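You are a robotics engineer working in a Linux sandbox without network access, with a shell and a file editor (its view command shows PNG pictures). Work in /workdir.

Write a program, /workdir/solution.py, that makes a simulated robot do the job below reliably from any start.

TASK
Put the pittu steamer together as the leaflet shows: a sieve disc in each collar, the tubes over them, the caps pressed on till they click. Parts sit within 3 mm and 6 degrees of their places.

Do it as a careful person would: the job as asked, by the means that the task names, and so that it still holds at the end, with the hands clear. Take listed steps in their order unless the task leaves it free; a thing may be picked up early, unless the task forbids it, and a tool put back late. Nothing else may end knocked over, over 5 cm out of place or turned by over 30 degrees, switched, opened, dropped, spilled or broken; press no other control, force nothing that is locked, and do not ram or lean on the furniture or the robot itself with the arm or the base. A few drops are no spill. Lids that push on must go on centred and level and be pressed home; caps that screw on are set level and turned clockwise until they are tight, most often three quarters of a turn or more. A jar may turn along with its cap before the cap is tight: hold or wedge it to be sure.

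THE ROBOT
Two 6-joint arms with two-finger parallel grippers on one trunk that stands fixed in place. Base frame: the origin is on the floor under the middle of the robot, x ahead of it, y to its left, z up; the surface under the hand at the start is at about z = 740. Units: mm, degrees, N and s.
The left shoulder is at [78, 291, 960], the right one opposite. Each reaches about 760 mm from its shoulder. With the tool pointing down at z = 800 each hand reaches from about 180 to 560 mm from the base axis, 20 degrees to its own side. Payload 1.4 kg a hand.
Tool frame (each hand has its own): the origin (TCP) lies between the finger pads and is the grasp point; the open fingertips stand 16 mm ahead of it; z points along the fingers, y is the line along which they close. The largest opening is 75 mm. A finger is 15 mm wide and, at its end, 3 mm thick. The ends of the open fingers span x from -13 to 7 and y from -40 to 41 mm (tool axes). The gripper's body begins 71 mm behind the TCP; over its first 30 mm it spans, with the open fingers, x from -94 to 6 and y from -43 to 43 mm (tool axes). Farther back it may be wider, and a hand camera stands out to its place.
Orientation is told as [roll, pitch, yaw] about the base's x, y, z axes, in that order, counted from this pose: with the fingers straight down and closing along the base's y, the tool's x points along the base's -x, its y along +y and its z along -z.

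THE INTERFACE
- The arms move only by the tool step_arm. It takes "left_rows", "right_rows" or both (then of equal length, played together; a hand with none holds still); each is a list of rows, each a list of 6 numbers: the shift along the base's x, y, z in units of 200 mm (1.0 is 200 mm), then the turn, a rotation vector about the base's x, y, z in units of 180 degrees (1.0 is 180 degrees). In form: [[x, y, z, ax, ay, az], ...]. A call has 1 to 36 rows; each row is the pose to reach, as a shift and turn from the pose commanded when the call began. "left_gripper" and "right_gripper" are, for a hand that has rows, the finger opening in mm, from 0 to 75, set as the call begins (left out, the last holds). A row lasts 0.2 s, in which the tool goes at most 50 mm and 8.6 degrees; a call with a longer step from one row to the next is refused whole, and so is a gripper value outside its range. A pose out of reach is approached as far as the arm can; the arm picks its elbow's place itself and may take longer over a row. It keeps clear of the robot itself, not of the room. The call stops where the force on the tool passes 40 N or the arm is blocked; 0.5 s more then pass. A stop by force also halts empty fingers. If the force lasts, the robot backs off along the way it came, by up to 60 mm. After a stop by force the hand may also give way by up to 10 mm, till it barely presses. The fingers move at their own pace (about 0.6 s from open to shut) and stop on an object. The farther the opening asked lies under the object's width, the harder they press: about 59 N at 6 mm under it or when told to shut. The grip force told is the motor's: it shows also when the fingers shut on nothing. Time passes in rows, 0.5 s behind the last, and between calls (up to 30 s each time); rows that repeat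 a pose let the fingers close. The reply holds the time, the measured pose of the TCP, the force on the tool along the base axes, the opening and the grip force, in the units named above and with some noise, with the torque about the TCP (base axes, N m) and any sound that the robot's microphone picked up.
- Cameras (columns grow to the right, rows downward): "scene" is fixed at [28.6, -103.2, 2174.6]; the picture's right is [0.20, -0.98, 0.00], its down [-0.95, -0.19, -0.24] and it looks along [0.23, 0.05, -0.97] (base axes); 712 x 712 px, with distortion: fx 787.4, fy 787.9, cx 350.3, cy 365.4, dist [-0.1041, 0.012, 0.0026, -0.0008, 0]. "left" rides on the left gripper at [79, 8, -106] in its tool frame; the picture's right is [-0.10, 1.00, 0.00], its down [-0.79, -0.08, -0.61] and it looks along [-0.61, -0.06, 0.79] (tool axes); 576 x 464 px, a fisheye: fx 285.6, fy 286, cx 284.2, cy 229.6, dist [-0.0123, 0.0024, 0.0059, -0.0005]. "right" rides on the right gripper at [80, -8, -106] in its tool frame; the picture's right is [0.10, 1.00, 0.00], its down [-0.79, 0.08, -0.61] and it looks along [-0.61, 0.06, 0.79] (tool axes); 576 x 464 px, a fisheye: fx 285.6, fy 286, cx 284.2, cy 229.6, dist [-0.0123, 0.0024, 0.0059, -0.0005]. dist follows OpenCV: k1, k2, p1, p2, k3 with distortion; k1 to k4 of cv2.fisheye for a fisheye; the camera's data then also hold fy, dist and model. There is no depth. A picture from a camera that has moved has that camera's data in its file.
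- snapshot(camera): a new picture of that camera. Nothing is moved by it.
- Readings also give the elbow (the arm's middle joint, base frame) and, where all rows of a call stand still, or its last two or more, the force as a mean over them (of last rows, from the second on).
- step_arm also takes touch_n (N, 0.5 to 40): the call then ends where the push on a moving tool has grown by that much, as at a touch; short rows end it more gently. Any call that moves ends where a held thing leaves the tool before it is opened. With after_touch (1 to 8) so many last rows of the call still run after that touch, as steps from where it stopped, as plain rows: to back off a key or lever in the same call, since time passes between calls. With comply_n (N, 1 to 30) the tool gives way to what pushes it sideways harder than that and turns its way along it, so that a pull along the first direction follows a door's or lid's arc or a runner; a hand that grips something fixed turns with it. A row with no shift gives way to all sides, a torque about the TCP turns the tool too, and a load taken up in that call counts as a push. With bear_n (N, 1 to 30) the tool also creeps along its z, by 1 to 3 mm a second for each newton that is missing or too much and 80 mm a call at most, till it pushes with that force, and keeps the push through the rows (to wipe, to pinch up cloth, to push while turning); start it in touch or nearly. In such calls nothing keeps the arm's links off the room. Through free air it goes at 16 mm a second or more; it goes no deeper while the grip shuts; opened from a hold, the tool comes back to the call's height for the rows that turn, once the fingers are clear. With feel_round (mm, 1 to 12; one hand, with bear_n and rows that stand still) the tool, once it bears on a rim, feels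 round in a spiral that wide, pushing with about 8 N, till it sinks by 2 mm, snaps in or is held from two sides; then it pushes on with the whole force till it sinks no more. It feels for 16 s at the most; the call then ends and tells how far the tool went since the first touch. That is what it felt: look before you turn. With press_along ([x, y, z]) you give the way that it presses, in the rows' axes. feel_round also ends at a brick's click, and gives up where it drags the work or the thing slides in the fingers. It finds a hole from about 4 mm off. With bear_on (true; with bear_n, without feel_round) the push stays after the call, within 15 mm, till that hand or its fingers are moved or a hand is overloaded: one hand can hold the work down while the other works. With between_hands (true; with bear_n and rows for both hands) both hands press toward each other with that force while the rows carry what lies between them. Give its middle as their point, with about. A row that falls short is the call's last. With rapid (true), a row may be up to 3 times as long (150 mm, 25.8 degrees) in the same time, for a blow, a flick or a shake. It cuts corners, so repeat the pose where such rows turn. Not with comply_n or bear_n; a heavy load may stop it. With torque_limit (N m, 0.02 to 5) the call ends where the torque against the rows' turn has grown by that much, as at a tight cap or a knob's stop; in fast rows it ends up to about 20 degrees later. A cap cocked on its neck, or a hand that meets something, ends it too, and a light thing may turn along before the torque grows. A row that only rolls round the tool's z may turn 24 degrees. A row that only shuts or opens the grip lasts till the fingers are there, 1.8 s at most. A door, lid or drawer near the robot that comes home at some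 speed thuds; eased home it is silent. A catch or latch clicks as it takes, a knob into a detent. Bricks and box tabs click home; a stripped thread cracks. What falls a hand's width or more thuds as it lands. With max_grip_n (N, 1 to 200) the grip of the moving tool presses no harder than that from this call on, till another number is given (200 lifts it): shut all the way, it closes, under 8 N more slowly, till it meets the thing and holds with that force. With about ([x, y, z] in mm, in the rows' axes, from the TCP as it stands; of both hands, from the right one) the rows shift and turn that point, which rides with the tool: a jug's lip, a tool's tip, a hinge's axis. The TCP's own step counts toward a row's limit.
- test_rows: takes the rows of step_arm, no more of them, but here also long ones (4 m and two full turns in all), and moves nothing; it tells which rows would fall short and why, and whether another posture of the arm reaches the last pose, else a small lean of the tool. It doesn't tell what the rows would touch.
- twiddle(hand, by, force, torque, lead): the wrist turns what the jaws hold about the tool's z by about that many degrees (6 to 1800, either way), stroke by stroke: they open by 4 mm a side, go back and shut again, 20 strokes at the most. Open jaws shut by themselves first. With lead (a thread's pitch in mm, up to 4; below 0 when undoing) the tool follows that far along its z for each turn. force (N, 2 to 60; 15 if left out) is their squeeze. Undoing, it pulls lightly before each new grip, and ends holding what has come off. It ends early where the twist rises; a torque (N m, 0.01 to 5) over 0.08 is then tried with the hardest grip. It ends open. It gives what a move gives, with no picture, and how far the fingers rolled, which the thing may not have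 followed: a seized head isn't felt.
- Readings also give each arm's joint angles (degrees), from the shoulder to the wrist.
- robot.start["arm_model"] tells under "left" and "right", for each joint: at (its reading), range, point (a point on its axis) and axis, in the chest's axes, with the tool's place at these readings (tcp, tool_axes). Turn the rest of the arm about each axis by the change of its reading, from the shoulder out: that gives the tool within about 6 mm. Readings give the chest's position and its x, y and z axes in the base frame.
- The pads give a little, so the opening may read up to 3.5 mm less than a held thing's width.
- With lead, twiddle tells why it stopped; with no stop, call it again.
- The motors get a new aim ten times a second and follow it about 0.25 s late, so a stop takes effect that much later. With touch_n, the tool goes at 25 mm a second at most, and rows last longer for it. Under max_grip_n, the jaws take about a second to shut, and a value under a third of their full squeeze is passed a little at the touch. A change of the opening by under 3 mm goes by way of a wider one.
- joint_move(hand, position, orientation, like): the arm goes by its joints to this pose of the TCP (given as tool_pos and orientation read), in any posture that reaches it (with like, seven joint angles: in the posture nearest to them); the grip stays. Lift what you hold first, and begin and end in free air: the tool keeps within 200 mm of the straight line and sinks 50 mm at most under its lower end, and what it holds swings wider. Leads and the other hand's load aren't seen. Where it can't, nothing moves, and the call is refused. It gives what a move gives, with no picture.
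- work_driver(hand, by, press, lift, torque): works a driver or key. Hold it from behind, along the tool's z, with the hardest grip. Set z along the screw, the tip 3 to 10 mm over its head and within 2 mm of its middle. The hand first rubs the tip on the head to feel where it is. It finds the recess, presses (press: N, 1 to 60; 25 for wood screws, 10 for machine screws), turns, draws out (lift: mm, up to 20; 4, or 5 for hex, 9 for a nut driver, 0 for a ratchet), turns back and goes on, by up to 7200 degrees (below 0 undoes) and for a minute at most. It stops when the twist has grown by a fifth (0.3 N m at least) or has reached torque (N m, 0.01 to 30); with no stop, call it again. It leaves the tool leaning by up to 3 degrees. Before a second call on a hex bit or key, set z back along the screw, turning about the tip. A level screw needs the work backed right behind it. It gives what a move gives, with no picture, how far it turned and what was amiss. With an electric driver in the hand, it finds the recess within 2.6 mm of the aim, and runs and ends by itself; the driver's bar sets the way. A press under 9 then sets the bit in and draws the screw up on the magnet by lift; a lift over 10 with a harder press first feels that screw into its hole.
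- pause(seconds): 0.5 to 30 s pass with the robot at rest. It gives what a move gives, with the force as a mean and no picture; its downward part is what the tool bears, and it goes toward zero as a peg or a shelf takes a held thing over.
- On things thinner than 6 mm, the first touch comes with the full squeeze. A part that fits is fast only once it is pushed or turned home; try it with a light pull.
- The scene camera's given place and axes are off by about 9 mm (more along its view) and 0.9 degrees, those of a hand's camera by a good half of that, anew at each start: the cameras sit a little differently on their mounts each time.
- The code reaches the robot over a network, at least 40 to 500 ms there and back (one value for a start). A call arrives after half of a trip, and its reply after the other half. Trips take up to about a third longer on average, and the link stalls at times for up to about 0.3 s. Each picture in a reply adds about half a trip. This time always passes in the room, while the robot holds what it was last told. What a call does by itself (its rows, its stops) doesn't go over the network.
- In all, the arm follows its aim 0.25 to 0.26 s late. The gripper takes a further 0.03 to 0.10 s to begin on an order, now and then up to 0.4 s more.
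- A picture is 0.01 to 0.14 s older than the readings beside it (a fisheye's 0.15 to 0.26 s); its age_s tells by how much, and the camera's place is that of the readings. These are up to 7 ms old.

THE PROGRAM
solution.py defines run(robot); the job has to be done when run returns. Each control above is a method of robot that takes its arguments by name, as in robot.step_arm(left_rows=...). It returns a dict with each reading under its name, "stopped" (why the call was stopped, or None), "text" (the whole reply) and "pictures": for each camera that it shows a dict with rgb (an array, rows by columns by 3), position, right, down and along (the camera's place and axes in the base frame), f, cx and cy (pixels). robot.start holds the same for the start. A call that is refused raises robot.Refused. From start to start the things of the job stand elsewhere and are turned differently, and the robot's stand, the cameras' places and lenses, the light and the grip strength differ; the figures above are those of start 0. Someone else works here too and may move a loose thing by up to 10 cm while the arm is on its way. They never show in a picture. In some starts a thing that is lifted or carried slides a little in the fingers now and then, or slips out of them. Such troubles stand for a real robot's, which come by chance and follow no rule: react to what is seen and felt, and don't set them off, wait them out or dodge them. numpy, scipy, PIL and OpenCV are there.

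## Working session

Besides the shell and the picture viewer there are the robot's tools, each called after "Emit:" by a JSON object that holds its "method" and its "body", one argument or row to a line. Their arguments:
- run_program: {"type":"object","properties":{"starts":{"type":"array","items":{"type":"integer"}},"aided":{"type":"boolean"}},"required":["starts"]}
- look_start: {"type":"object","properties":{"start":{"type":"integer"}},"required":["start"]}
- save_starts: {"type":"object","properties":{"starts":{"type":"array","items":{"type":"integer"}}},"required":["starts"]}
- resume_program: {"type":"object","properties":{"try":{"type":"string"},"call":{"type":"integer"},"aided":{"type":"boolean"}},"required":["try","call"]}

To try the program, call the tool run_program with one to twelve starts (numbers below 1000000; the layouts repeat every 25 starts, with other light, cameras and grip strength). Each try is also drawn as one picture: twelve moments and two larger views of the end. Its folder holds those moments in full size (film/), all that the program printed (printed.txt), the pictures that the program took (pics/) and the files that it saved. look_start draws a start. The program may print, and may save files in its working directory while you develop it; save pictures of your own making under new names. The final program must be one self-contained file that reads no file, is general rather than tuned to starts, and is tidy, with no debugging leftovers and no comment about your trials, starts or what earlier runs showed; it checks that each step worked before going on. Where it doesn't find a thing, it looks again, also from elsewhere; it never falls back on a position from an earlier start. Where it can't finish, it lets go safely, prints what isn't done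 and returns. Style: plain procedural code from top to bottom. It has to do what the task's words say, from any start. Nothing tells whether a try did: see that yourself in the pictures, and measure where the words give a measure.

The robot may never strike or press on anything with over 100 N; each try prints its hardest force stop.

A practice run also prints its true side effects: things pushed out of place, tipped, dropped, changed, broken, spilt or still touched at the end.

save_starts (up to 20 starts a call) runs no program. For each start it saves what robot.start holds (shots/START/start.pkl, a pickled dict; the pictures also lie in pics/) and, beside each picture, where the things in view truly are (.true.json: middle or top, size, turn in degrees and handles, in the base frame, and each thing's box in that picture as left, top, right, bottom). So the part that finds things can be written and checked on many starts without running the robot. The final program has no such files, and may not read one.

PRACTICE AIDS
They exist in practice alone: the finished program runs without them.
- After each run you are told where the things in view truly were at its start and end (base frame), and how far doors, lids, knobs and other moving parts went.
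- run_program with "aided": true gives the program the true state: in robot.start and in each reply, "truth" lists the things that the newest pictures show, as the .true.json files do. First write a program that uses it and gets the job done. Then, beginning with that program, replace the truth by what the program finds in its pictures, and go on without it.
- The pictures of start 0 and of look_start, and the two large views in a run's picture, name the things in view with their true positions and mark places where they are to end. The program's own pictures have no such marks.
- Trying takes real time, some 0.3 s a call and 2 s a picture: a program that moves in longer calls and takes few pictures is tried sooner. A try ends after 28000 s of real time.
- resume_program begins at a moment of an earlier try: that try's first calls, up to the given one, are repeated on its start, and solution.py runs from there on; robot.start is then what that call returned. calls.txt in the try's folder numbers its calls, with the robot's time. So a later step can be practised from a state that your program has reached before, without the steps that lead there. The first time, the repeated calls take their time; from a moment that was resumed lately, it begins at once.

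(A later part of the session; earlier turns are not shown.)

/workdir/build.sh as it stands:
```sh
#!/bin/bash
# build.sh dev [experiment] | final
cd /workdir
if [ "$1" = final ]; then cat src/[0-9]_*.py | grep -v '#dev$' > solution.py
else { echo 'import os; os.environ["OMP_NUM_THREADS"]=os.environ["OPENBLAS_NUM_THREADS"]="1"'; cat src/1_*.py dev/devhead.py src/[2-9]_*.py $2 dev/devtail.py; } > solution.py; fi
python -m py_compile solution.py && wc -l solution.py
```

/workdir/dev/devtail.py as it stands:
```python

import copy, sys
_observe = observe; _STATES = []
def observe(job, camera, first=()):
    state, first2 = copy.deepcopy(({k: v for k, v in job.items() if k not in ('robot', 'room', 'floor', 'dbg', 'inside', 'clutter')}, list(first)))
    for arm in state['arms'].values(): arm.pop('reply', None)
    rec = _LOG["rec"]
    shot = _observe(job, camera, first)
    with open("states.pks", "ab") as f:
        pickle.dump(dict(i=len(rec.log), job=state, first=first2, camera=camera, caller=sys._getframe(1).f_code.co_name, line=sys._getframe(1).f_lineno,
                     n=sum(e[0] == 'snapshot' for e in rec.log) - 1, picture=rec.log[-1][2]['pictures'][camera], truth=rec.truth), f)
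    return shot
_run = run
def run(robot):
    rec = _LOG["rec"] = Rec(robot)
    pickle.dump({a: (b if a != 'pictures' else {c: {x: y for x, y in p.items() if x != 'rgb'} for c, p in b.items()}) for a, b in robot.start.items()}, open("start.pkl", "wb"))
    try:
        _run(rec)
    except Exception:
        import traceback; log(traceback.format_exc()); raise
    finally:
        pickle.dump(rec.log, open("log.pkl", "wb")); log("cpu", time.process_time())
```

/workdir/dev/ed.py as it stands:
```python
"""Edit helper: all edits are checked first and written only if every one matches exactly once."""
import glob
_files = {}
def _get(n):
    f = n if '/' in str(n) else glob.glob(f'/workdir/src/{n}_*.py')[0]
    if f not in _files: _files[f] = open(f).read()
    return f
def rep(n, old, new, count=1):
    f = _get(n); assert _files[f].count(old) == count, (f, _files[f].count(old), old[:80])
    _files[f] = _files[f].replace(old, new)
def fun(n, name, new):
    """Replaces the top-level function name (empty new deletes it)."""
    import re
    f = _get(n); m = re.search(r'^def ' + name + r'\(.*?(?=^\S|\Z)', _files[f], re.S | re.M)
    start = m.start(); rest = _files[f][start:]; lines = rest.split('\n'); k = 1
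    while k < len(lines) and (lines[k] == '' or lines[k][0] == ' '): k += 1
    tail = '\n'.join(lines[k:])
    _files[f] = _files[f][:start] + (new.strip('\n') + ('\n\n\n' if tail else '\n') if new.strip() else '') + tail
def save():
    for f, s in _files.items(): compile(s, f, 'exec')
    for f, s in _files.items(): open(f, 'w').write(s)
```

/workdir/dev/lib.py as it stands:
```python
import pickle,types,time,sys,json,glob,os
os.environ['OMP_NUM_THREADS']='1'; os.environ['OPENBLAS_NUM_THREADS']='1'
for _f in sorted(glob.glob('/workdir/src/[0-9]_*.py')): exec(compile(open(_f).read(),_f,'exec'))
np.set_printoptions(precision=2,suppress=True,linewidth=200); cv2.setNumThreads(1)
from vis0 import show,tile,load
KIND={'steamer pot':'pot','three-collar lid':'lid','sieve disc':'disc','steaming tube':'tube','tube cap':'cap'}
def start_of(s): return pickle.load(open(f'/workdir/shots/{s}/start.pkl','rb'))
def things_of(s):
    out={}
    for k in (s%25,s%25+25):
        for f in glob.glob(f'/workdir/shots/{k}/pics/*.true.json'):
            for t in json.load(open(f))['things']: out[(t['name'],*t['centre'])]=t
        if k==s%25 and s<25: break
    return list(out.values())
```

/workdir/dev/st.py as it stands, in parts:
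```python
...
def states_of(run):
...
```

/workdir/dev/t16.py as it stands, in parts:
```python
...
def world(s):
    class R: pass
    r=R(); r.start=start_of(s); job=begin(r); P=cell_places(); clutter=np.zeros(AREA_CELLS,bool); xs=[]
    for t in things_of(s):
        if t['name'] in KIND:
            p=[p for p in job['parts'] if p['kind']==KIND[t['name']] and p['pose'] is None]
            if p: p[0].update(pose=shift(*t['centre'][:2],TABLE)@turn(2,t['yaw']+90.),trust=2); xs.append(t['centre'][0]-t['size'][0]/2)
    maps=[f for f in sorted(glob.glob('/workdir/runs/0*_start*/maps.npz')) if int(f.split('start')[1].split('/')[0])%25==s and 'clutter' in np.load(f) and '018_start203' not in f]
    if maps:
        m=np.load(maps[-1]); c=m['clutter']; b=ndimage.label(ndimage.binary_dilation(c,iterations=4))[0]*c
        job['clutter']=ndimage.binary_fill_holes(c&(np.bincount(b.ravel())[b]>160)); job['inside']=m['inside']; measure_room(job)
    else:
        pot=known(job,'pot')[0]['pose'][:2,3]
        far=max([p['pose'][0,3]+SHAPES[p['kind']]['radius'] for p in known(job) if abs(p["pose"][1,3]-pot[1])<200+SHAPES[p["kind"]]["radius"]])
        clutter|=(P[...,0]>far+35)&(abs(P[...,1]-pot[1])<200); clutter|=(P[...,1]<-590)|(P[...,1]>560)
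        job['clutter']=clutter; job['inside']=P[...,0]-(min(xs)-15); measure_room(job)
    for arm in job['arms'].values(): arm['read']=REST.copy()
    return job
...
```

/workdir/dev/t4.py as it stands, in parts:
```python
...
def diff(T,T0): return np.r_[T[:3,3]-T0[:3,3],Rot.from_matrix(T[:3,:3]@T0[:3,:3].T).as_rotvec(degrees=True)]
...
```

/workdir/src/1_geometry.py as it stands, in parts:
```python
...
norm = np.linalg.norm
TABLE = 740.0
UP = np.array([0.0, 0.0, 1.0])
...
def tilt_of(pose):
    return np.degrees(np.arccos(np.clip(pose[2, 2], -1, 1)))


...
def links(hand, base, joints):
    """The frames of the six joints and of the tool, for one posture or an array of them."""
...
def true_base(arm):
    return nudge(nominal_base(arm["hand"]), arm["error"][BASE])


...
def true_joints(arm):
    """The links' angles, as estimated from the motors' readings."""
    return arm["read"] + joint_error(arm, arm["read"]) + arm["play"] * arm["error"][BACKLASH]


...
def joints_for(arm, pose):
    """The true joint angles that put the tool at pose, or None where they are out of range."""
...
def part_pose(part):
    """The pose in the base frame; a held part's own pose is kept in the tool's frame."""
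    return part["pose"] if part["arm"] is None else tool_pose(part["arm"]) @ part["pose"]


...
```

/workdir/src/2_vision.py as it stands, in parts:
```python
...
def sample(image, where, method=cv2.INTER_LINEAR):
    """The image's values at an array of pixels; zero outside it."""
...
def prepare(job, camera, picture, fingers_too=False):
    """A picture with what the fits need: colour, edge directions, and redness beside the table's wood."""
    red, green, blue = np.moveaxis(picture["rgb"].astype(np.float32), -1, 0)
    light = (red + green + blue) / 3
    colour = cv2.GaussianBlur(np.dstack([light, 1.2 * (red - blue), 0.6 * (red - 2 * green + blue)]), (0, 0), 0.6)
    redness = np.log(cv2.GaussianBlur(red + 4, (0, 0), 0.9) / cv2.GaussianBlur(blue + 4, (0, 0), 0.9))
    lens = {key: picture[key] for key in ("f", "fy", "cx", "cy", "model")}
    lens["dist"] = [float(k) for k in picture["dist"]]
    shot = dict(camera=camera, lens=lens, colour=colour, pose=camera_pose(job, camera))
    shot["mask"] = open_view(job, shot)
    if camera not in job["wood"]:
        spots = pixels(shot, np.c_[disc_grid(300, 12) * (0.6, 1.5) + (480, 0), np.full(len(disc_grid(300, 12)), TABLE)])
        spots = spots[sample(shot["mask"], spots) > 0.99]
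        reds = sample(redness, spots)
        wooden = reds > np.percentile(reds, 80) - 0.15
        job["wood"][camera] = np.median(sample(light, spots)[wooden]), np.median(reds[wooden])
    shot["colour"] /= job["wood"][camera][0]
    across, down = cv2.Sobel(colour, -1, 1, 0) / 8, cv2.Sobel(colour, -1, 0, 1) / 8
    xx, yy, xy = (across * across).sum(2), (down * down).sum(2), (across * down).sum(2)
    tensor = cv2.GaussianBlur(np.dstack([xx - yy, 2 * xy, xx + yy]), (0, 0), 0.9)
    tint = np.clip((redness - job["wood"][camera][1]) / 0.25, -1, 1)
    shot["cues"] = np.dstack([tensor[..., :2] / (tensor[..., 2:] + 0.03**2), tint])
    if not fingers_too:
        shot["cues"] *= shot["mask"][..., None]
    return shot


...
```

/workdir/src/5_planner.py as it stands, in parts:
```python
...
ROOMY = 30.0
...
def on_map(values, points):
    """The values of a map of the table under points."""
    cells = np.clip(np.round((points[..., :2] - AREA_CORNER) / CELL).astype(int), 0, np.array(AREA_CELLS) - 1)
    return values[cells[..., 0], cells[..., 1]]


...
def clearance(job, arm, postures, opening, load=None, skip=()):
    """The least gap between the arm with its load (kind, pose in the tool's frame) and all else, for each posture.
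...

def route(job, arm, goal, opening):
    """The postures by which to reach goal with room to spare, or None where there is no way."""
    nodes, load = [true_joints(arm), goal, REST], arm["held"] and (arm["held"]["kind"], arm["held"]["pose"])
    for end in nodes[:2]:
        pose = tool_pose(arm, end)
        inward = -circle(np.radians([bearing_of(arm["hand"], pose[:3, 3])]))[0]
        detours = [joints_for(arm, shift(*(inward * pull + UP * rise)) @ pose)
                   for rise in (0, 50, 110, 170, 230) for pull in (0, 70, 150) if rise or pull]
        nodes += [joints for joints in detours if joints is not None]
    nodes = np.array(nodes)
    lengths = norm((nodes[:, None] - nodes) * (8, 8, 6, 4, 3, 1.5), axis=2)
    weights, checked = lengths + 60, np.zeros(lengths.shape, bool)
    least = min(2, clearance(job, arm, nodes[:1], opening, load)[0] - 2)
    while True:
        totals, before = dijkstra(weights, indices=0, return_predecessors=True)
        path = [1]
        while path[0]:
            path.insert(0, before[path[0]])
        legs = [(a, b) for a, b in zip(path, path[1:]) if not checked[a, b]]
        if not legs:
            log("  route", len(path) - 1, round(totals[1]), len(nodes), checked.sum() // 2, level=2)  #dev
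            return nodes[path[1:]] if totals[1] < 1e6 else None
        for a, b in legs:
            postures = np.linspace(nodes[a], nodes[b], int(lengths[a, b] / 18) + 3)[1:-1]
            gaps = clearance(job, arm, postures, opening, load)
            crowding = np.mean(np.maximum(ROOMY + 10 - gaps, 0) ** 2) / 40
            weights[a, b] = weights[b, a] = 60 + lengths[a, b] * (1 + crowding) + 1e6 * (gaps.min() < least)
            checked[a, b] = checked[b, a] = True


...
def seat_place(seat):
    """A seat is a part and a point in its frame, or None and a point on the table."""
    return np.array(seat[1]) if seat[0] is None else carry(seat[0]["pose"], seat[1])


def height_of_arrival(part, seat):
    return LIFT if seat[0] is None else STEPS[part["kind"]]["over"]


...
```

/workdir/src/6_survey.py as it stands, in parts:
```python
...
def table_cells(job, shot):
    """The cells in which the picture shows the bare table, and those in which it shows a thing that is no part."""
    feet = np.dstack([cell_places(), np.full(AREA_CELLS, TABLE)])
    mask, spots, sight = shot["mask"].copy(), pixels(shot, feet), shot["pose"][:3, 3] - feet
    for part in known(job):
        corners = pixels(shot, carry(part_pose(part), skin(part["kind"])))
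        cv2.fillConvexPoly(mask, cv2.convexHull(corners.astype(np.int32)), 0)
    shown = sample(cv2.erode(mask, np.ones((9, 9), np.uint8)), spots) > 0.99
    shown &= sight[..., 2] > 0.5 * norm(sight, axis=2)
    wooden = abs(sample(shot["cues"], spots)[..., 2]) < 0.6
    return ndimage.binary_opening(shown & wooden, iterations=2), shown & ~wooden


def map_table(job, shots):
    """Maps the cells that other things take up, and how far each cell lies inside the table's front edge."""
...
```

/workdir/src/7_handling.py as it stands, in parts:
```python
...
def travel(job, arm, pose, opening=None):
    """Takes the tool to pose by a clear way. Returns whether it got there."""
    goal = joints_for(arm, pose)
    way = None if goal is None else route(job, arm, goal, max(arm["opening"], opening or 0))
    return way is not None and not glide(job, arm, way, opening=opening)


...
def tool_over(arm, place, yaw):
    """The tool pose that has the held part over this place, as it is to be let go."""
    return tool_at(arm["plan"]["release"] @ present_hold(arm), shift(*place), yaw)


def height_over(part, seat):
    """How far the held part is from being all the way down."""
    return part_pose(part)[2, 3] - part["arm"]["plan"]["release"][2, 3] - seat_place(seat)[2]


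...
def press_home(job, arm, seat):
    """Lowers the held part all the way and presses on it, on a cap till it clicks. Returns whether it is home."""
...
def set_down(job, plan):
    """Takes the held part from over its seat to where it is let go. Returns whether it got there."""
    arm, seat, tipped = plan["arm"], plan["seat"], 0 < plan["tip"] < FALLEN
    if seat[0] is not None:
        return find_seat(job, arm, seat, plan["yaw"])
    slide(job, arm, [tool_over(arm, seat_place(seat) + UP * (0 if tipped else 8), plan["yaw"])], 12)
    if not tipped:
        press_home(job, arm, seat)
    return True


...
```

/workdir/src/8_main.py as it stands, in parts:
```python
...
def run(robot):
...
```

```bash
cd /workdir/dev; cp -r ../src ../src_v6; python - <<'E'
from ed import *
rep(2,'''    tint = np.clip((redness''','''    shot["contrast"] = np.sqrt(tensor[..., 2])
    tint = np.clip((redness''')
rep(2,'''colour, edge directions, and redness beside''','''colour, edges with their directions, and redness beside''')
rep(6,'''    """The cells in which the picture shows the bare table, and those in which it shows a thing that is no part."""''',
'''    """The cells in which the picture shows the bare table, and those in which it shows a thing that is no part.

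    A thing shows by its tint or, if it is of wood itself, by edges that are sharper than the grain.
    """''')
rep(6,'''    wooden = abs(sample(shot["cues"], spots)[..., 2]) < 0.6
    return ndimage.binary_opening(shown & wooden, iterations=2), shown & ~wooden
''','''    near_edges = ndimage.binary_dilation(shown & (sample(shot["contrast"], spots) > 0.08), iterations=5)
    between_edges = ndimage.binary_erosion(near_edges, iterations=5, border_value=1)
    bare = (abs(sample(shot["cues"], spots)[..., 2]) < 0.6) & ~between_edges
    return ndimage.binary_opening(shown & bare, iterations=2), shown & ~bare
''')
rep(7,'''    if not tipped:
        press_home(job, arm, seat)
    return True
''','''    if tipped or press_home(job, arm, seat) or height_over(plan["part"], seat) < 7:
        return True
    job["barred"].append(seat_place(seat))
    return False
''')
rep(7,'''Returns whether it got there."""
    arm, seat, tipped''','''Returns whether it got there.

    A spot on the table where the part meets something first is barred.
    """
    arm, seat, tipped''')
rep(5,'''def route(job, arm, goal, opening):''','''def hazard(job, arm, postures):
    """The cost of carrying the load through these postures: it grows with the height and toward the table's edge."""
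    if arm["held"] is None:
        return 0.0
    feet = (links(arm["hand"], true_base(arm), postures)[-1] @ arm["held"]["pose"])[:, :3, 3]
    return np.mean((feet[:, 2] - TABLE) / 100 + np.clip(4 - on_map(job["inside"], feet) / 25, 0, 8))


def route(job, arm, goal, opening):''')
rep(5,'''            crowding = np.mean(np.maximum(ROOMY + 10 - gaps, 0) ** 2) / 40
            weights[a, b] = weights[b, a] = 60 + lengths[a, b] * (1 + crowding) + 1e6 * (gaps.min() < least)''',
'''            risk = np.mean(np.maximum(ROOMY + 10 - gaps, 0) ** 2) / 40 + hazard(job, arm, postures)
            weights[a, b] = weights[b, a] = 60 + lengths[a, b] * (1 + risk) + 1e6 * (gaps.min() < least)''')
save()
E
cat > r2.py <<'E'
from st import *
import lib
H=lib.hazard
def stats(job,arm,way):
    Q=np.vstack([true_joints(arm),way]); P=np.vstack([np.linspace(a,b,14) for a,b in zip(Q,Q[1:])])
    load=(arm['held']['kind'],arm['held']['pose']); T=links(arm['hand'],true_base(arm),P)[-1]@load[1]
    g=clearance(job,arm,P,arm['opening'],load)
    return len(way),int(norm(np.diff(T[:,:3,3],axis=0),axis=1).sum()),int(T[:,2,3].max()-TABLE),int(on_map(job['inside'],T[:,:3,3]).min()),int(g[2:-2].min()),int(max(tilt_of(t) for t in T))
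def one(run):
    out=[]
    for s in states_of(run):
        job=s['job']
        if s['caller']!='still_held' or len(s['first'])!=1: continue
        arm=job['arms'][s['camera']]; part=arm['held']; plan=arm['plan']; seat=plan['seat']
        if part_pose(part)[2,3]>TABLE+60 or norm(seat_place(seat)[:2]-part_pose(part)[:2,3])<30: continue
        goal=joints_for(arm,tool_over(arm,seat_place(seat)+UP*height_of_arrival(part,seat),plan['yaw']))
        if goal is None: continue
        r=[]
        for h in (lambda *a:0,H):
            lib.hazard=h; t=time.time(); w=route(job,arm,goal,arm['opening']); r.append(None if w is None else stats(job,arm,w)+(round(time.time()-t,1),))
        out.append((run[-3:],part['kind'],seat[0] is not None,*r))
    return out
if __name__=='__main__':
    from multiprocessing import Pool
    runs=[os.path.basename(d) for a in sys.argv[1:] for d in sorted(glob.glob(f'/workdir/runs/{a}*'))]
    R=sum(Pool(2).map(one,runs,1),[]); pickle.dump(R,open('/tmp/r2.pkl','wb'))
    for r in R:
        if r[3] and r[4] and (r[3][3]<20 or r[3][2]>270 or r[4][4]<r[3][4]-8): print(r)
    for kind in ('pot','lid','disc','tube','cap'):
        for k in (3,4):
            A=np.array([r[k] for r in R if r[1]==kind and r[k]]); print(kind,len(A),'mean',A.mean(0),'min',A.min(0),'max',A.max(0))
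E
time python r2.py 024
```

```text
('612', 'disc', True, (2, 552, 184, 137, 43, 0, 0.1), (2, 517, 136, 137, 34, 0, 1.6))
('612', 'tube', True, (2, 580, 174, 118, 47, 0, 0.2), (2, 515, 165, 118, 35, 0, 2.3))
('612', 'cap', True, (2, 422, 290, 47, 40, 0, 0.3), (2, 359, 252, 47, 36, 0, 1.5))
('613', 'disc', True, (2, 291, 153, 107, 42, 0, 0.1), (2, 278, 185, 107, 32, 0, 0.9))
('613', 'tube', True, (2, 513, 207, 126, 51, 0, 0.2), (2, 447, 163, 126, 35, 0, 2.0))
('613', 'cap', True, (2, 687, 350, 66, 46, 0, 0.3), (3, 611, 290, 131, 39, 0, 2.8))
('613', 'cap', True, (2, 428, 290, 166, 30, 0, 0.4), (2, 428, 290, 166, 30, 0, 1.2))
('613', 'cap', True, (3, 478, 290, 100, 39, 0, 0.6), (3, 478, 290, 100, 39, 0, 2.9))
('614', 'cap', False, (2, 761, 270, 32, 45, 0, 0.8), (3, 712, 210, 84, 29, 0, 4.5))
('614', 'tube', True, (3, 511, 208, 11, 32, 0, 0.4), (3, 463, 202, 11, 31, 0, 1.3))
('614', 'cap', True, (2, 550, 290, 73, 39, 0, 0.2), (2, 550, 290, 73, 39, 0, 2.2))
('614', 'cap', True, (3, 890, 305, -124, 40, 18, 0.7), (3, 497, 290, 51, 18, 8, 2.9))
('615', 'cap', False, (2, 722, 146, 70, 41, 0, 0.3), (2, 752, 146, 118, 32, 0, 4.3))
('615', 'lid', True, (2, 537, 146, 126, 41, 0, 0.1), (2, 510, 169, 126, 32, 0, 1.4))
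('615', 'lid', True, (2, 589, 204, 130, 50, 0, 0.1), (2, 526, 144, 130, 41, 0, 1.2))
('615', 'tube', True, (3, 538, 262, 41, 36, 0, 0.6), (2, 376, 152, 94, 23, 0, 2.0))
('615', 'cap', True, (2, 429, 290, 126, 31, 0, 0.2), (2, 429, 290, 126, 31, 0, 1.5))
('615', 'cap', True, (2, 655, 290, 55, 39, 0, 0.1), (2, 652, 290, 111, 39, 0, 1.8))
('615', 'cap', True, (2, 758, 286, -28, 42, 17, 0.5), (4, 331, 270, 77, 15, 0, 1.7))
('616', 'disc', True, (2, 385, 185, 210, 42, 0, 0.1), (2, 351, 135, 210, 28, 0, 1.2))
('616', 'tube', True, (2, 576, 202, 130, 44, 0, 0.2), (1, 530, 152, 130, 27, 0, 2.0))
('616', 'tube', True, (2, 342, 172, 19, 27, 1, 0.6), (2, 270, 163, 79, 21, 1, 1.4))
('616', 'cap', True, (2, 535, 266, 234, 37, 0, 0.3), (2, 475, 240, 234, 25, 0, 1.8))
('616', 'cap', True, (2, 446, 290, 113, 37, 0, 0.2), (2, 446, 290, 113, 37, 0, 1.4))
('616', 'cap', True, (2, 606, 290, 34, 39, 0, 0.2), (2, 606, 290, 34, 39, 0, 1.1))
('617', 'tube', True, (2, 325, 167, 44, 42, 0, 0.2), (2, 272, 152, 44, 32, 0, 1.7))
('617', 'cap', True, (3, 605, 290, 60, 39, 0, 0.3), (3, 577, 290, 60, 26, 0, 1.5))
('618', 'disc', False, (2, 483, 150, 162, 49, 0, 0.1), (2, 408, 90, 162, 30, 0, 1.0))
('618', 'pot', False, (2, 370, 201, 119, 35, 1, 1.0), (2, 263, 141, 119, 26, 1, 1.9))
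('618', 'disc', True, (2, 442, 184, 18, 43, 0, 0.2), (2, 461, 184, 67, 30, 0, 1.8))
('618', 'tube', True, (2, 605, 261, -35, 34, 0, 0.7), (3, 533, 201, 18, 31, 0, 4.1))
('618', 'cap', True, (2, 437, 269, 5, 32, 1, 0.4), (2, 437, 269, 5, 32, 1, 2.2))
('618', 'cap', True, (2, 644, 289, 18, 34, 0, 0.3), (2, 644, 289, 18, 34, 0, 2.0))
('619', 'disc', True, (2, 613, 185, 76, 36, 0, 0.3), (2, 589, 135, 76, 27, 0, 2.2))
('619', 'tube', True, (2, 585, 205, 160, 43, 0, 0.2), (2, 526, 152, 160, 33, 0, 1.8))
('619', 'tube', True, (3, 742, 280, 44, 19, 0, 1.4), (3, 576, 155, 44, 24, 0, 5.3))
('619', 'cap', True, (2, 563, 290, 96, 39, 0, 0.1), (2, 563, 290, 96, 39, 0, 1.5))
('619', 'cap', True, (3, 389, 290, -12, 27, 1, 0.5), (3, 342, 269, 56, 19, 1, 1.7))
('620', 'disc', True, (2, 452, 185, 48, 43, 0, 0.2), (1, 397, 135, 64, 22, 0, 1.4))
('620', 'tube', False, (3, 355, 90, 36, 46, 0, 0.6), (3, 322, 41, 36, 37, 0, 3.4))
('621', 'disc', False, (2, 686, 270, 72, 40, 0, 0.6), (2, 508, 90, 72, 27, 0, 4.1))
('621', 'tube', False, (2, 964, 229, -56, 49, 37, 1.2), (2, 288, 83, 220, 20, 3, 2.1))
('622', 'pot', False, (2, 162, 90, 152, 39, 1, 0.1), (1, 95, 40, 152, 30, 1, 0.3))
('622', 'lid', True, (2, 504, 204, 156, 50, 1, 0.2), (3, 435, 169, 156, 36, 0, 1.2))
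('622', 'tube', False, (2, 437, 143, 152, 40, 2, 0.3), (2, 373, 83, 152, 30, 2, 1.5))
('622', 'tube', True, (2, 631, 262, -20, 39, 0, 0.7), (2, 509, 202, 48, 26, 0, 3.4))
('622', 'cap', True, (3, 465, 290, 44, 39, 0, 0.2), (2, 456, 290, 44, 30, 0, 1.6))
('622', 'cap', True, (3, 483, 290, 20, 32, 0, 0.8), (4, 427, 290, 84, 26, 0, 2.9))
('623', 'cap', True, (2, 581, 276, 160, 44, 0, 0.4), (2, 518, 247, 160, 36, 0, 3.0))
('623', 'cap', True, (2, 531, 290, 212, 39, 0, 0.2), (2, 531, 290, 212, 39, 0, 2.0))
pot 10 mean [  1.6  184.1   79.9  144.3   35.1    0.6    0.24] min [  1.  87.  40. 116.  24.   0.   0.] max [  2. 370. 201. 216.  39.   2.   1.]
pot 10 mean [  1.4  159.6   63.9  144.3   32.5    0.6    0.54] min [  1.   74.   40.  116.   24.    0.    0.1] max [  2.  263.  141.  216.   39.    2.    1.9]
lid 13 mean [  2.   444.62 154.38 151.92  38.08   0.38   0.29] min [  2.  310.  142.  116.   10.    0.    0.1] max [  2.  589.  204.  238.   50.    2.    1.2]
lid 13 mean [  2.23 433.08 152.77 151.92  35.62   0.31   1.24] min [  2.  310.  142.  116.   10.    0.    0.5] max [  3. 526. 169. 238.  44.   2.   2.]
disc 41 mean [  2.1  436.44 172.98  86.    38.9    0.2    0.28] min [  2.  245.   90.   18.   22.    0.    0.1] max [  3.  799.  270.  210.   49.    3.    1.4]
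disc 41 mean [  2.22 422.8  161.63  94.22  35.2    0.2    1.7 ] min [  1.  211.   90.   36.   17.    0.    0.7] max [  4.  799.  210.  210.   47.    3.    6.7]
tube 39 mean [  2.28 516.38 200.03 103.33  36.97   1.54   0.51] min [  1.  225.   42.  -56.   19.    0.    0.1] max [  3. 964. 280. 268.  51.  37.   2.]
tube 39 mean [  2.28 454.36 165.85 117.95  32.26   0.67   2.27] min [  1.  225.   41.   11.   20.    0.    0.4] max [  4.  755.  262.  268.   51.    6.    6.2]
cap 32 mean [  2.25 550.34 278.94  87.75  36.78   1.16   0.38] min [   2.   389.   146.  -124.    22.     0.     0.1] max [  3.  890.  350.  250.   46.   18.    0.9]
cap 32 mean [  2.47 506.09 273.44 103.28  32.22   0.31   2.17] min [  2.  331.  146.    5.   15.    0.    1.1] max [  4.  752.  290.  234.   39.    8.    4.5]
real	2m31.500s
user	4m54.124s
sys	0m0.363s
```

```bash
cd /workdir/dev; python - <<'E'
from st import *
for f in sorted(glob.glob('/tmp/j_0*.pkl')):
    job,shots=pickle.load(open(f,'rb'))
    for s in shots:
        for k in ('colour','cues','mask'): s[k]=s[k].astype(np.float32)
        c=s['colour']; a,d=cv2.Sobel(c,-1,1,0)/8,cv2.Sobel(c,-1,0,1)/8
        s['contrast']=np.sqrt(cv2.GaussianBlur((a*a+d*d).sum(2),(0,0),0.9))
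    map_table(job,shots); np.savez_compressed(f'/tmp/newmap{int(f[-7:-4])%25}.npz',clutter=job['clutter'],inside=job['inside'])
E
sed -i "s#^    if maps:#    maps+=glob.glob(f'/tmp/newmap{s}.npz')\n    if maps:#" t16.py; time python t16.py 0 2 3 4 6 8 10 11 12 13 14 15 20 21 23 27 33 36 40 45 46 48 52 58 61 65 70 71 73 98 > /tmp/t16.txt; cut -c1-330 /tmp/t16.txt | sort -n; grep -c "STUCK\|LEEWAY" /tmp/t16.txt
```

```text
0: pot [484.  94.] n=11 | pot>446,10 l18 1+15 | lid l26 4+4 | disc l18 7+1 | disc r26 10+2 | disc l18 32+1 | tube r39 16+6 | tube r26 11+9 | tube r26 28+12 | cap r26 11+2 | cap r39 6+7 | cap l39 14+6 N=11 16s
2: pot [543.   6.] n=11 | pot>406,-22 l26 5+14 | lid l18 4+1 | disc l26 8+2 | disc l18 6+1 | disc l33 10+4 | tube r26 11+2 | tube r18 6+7 | tube>490,210 r60 20+16 | tube l26 11+13 | cap l26 4+3 | cap l33 8+6 | cap r18 19+1 N=12 16s
3: pot [504. -51.] n=11 | pot>414,18 r18 2+8 | lid l18 6+1 | disc r18 6+1 | disc l18 6+1 | disc r26 25+2 | tube r33 15+4 | tube r18 6+8 | tube r26 11+12 | cap r26 9+2 | cap r33 7+9 | cap r26 12+2 N=11 16s
4: pot [541. -10.] n=11 | cap>470,-410 r18 4+1 | pot>406,-38 r26 5+6 | lid l18 4+1 | disc l26 8+2 | disc l18 6+1 | disc l33 13+4 | tube r26 11+2 | tube r26 13+8 | tube r26 15+14 | cap r26 2+5 | cap r18 1+1 | cap r33 11+4 N=12 14s
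6: pot [540. -28.] n=11 | pot>446,-46 r26 5+16 | lid l26 6+2 | disc l26 12+2 | disc l33 10+4 | disc l39 16+6 | tube r26 11+2 | tube r26 14+11 | tube r39 16+9 | cap r26 4+3 | cap r33 4+4 | cap r18 1+1 N=11 14s
8: pot [512. -11.] n=11 | pot>398,-22 r26 2+8 | lid l18 3+1 | disc r18 6+1 | disc l18 9+1 | disc l18 9+1 | tube r18 6+3 | tube r26 11+16 | tube r39 16+8 | cap r26 2+2 | cap l33 6+4 | cap r33 11+4 N=11 11s
10: pot [558.  19.] n=11 | cap>490,-390 r26 5+2 | disc>470,430 l18 18+6 | pot>398,-62 l26 6+13 | lid l18 3+1 | disc r18 9+1 | disc l18 6+1 | disc l18 6+1 | tube r18 6+1 | tube r26 12+15 | tube r39 16+8 | cap r18 2+1 | cap r26 2+2 | cap r26 24+2 N=13 12s
11: pot [552.  19.] n=11 | tube>490,-330 r18 14+1 | pot>398,-46 l33 4+11 | lid l18 6+5 | disc l26 8+2 | disc l18 6+1 | disc l18 9+1 | tube r18 6+4 | tube r18 6+7 | tube l26 14+13 | cap r26 2+2 | cap r39 11+6 | cap r45 11+32 N=12 10s
12: pot [465. -69.] n=11 | lid l26 6+5 J60 | disc r18 6+1 | disc r26 11+2 | disc l18 6+2 | tube r26 11+7 | tube r18 6+12 | tube r26 12+14 | cap r26 8+2 | cap r33 4+5 | cap r18 7+1 N=10 13s
13: pot [422. -32.] n=11 | lid l18 3+1 | disc l18 7+1 | disc r26 8+2 | disc l39 25+6 | tube r26 11+3 | tube r18 6+7 | tube r33 15+12 | cap r33 4+4 | cap r18 1+1 | cap r33 8+4 N=10 8s
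14: pot [629.  14.] n=11 | cap>470,-470 r26 21+2 | pot>494,-30 l39 11+15 | lid l33 6+4 | disc r26 11+2 | disc l18 11+1 | disc l26 8+5 J59 | tube r39 16+6 | tube r39 16+10 | tube>530,-290 r68 35+17 | tube r18 6+17 | cap r26 11+2 | cap r33 10+4 | cap r39 15+12 N=13 12s
15: pot [541.  59.] n=11 | cap>490,-350 r18 5+1 | pot>398,18 l26 2+12 | lid l18 3+1 | disc l18 6+1 | disc l18 6+1 | disc l18 6+1 | tube r26 11+2 | tube r26 11+16 | tube r39 16+8 | cap r33 4+4 | cap r26 2+5 | cap r39 11+6 N=12 15s
20: pot [597.  69.] n=11 | disc>470,190 l18 25+6 | pot>454,-38 l26 8+2 | lid l26 6+2 | disc r18 9+4 J59 | disc l26 8+2 | disc l18 6+1 | tube r26 11+5 | tube r39 16+15 | tube r39 30+9 | cap r33 4+5 | cap r18 7+1 | cap r26 2+6 N=12 12s
21: pot [555.  62.] n=11 | disc>490,-350 r18 8+6 | pot>398,2 l26 4+2 | lid l18 5+1 | disc r18 6+1 | disc l18 6+1 | disc l10 8+3 | tube r26 11+2 | tube r26 14+16 | tube>490,-310 r82 56+25 | tube r39 16+7 | cap l18 5+1 | cap r26 2+5 | cap r18 3+1 N=13 17s
23: pot [515.  66.] n=11 | pot>454,10 l18 2+10 | lid l18 4+1 | disc r26 8+3 | disc l18 9+1 | disc l18 20+1 | tube r33 15+5 | tube r26 12+17 | tube r39 16+9 | cap r39 6+6 | cap r33 4+6 | cap r39 12+6 N=11 12s
27: pot [543.   6.] n=11 | MOVED | pot>398,-22 r26 4+11 | MOVED | lid l26 7+2 | disc l26 8+2 | disc l18 6+1 | disc l33 10+4 | tube r18 6+3 | MOVED | tube r33 15+14 | tube>490,-310 r60 13+15 | tube r39 16+8 | cap l33 4+5 | cap l33 12+4 | cap r18 17+1 N=12 15s
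33: pot [512. -11.] n=11 | pot>398,-22 r26 2+7 | lid l18 4+1 | disc r18 6+1 | disc l18 9+1 | MOVED | MOVED | disc l18 12+1 | tube r18 6+3 | tube r26 11+16 | tube r39 16+8 | MOVED | cap r26 2+2 | cap l33 7+4 | cap r33 11+4 N=11 13s
36: pot [552.  19.] n=11 | tube>490,-330 r18 12+1 | pot>398,-46 l33 4+10 | MOVED | lid l18 3+4 | MOVED | MOVED | disc l26 8+2 | disc l18 6+1 | disc l18 12+1 | tube r18 6+4 | tube r18 6+7 | tube l26 14+13 | cap r26 2+2 | cap r39 11+6 | cap r45 11+32 N=12 15s
40: pot [541.  59.] n=11 | MOVED | cap>490,-350 r33 13+4 | pot>398,26 l26 2+6 | lid l18 5+1 | disc l18 6+1 | disc l18 6+1 | MOVED | disc l18 6+1 | MOVED | tube r33 15+4 | tube r18 6+7 | tube r33 15+16 | cap r26 9+2 | cap r33 4+7 | cap r26 11+2 N=12 13s
45: pot [597.  69.] n=11 | disc>470,190 l18 25+6 | pot>454,-38 l26 8+2 | lid l26 4+2 | disc r18 8+1 | disc l26 8+2 | disc l18 6+1 | MOVED | tube r33 15+4 | MOVED | tube r18 6+11 | tube r39 17+14 | MOVED | cap r26 8+2 | cap r33 4+7 | cap r33 8+4 N=12 16s
46: pot [555.  62.] n=11 | disc>490,-350 r18 8+6 | pot>398,2 l26 3+2 | MOVED | lid l18 3+1 | disc r18 6+1 | disc l18 6+1 | MOVED | disc l18 6+1 | tube r26 11+3 | tube r33 15+7 | MOVED | tube r45 25+42 | cap l26 2+2 | cap r18 1+1 | cap r18 3+1 N=12 13s
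48: pot [515.  66.] n=11 | pot>454,18 l18 2+12 | MOVED | lid l18 2+1 | disc r26 8+2 | MOVED | MOVED | disc l18 6+1 | disc l26 26+2 | tube r39 16+6 | tube r26 11+12 | tube r33 15+15 | cap r26 11+2 | cap r33 10+4 | cap r39 9+10 N=11 16s
52: pot [543.   6.] n=11 | pot>406,-22 l26 5+12 | lid l18 4+1 | disc l26 8+2 | MOVED | disc l18 6+1 | disc l33 10+4 | tube r18 6+5 | MOVED | tube r26 12+15 | tube>490,-310 r60 13+15 | tube r18 6+17 | MOVED | cap r33 10+4 | cap l33 11+4 | cap r18 18+1 N=12 15s
58: pot [512. -11.] n=11 | pot>398,-30 l26 3+13 | lid l18 6+1 | disc r18 6+1 | MOVED | disc l18 6+1 | disc l18 9+1 | MOVED | tube r26 11+2 | tube r26 11+16 | tube r39 16+8 | cap r26 2+2 | cap l33 6+4 | cap r39 12+6 N=11 14s
61: pot [552.  19.] n=11 | tube>490,-330 r18 13+1 | pot>398,-46 l33 4+9 | lid l18 3+3 | disc l26 8+2 | MOVED | MOVED | disc l18 6+1 | disc l18 14+1 | tube r18 6+1 | MOVED | tube l18 6+1 | tube r39 16+8 | cap r26 2+2 | cap r39 9+6 | cap r45 12+32 N=12 13s
65: pot [541.  59.] n=11 | MOVED | cap>490,-350 r18 5+1 | MOVED | pot>398,18 l18 1+12 | lid l18 3+1 | disc l18 6+1 | disc l18 6+1 | MOVED | disc l18 6+1 | tube r26 11+2 | tube r26 11+16 | tube r39 16+8 | cap r33 4+4 | cap r26 2+5 | cap r39 11+6 N=12 16s
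70: pot [597.  69.] n=11 | disc>470,190 l18 25+6 | pot>454,-38 l26 8+3 | lid l26 4+2 | MOVED | MOVED | disc l26 12+2 | disc l33 10+4 | MOVED | disc l18 6+1 | tube r33 15+4 | tube r39 16+9 | tube r33 33+15 | cap r26 8+2 | cap r18 9+2 | cap r33 4+7 N=12 14s
71: pot [555.  62.] n=11 | disc>490,-350 r18 8+6 | pot>398,2 l26 4+2 | lid l18 3+1 | MOVED | disc l18 6+1 | MOVED | disc l18 6+1 | disc r0 30+8 | tube r26 11+3 | tube r26 13+8 | tube>490,290 r82 54+20 J58 | MOVED | tube l26 11+13 | cap l26 2+2 | cap r18 1+1 | cap r18 2+1 N=13 14s
73: pot [515.  66.] n=11 | pot>454,2 l18 2+14 | lid l18 3+2 | disc r26 8+2 | disc l18 9+1 | disc l18 25+1 | MOVED | tube r33 21+5 | tube r26 19+15 | tube r39 16+9 | MOVED | cap r33 7+5 | cap r39 6+6 | cap r39 12+6 N=11 15s
98: pot [515.  66.] n=11 | pot>454,10 l18 1+10 | lid l18 3+1 | disc l18 8+1 | disc r26 8+2 | MOVED | disc l18 6+1 | tube r39 16+6 | tube r26 11+10 | MOVED | tube r26 11+12 | cap r26 11+2 | MOVED | cap r33 10+4 | cap r39 12+8 N=11 13s
0
real	3m34.526s
user	6m50.106s
sys	0m0.969s
```

```bash
cd /workdir; ./build.sh dev && cp solution.py versions/v025.py
```

```text
2133 solution.py
```

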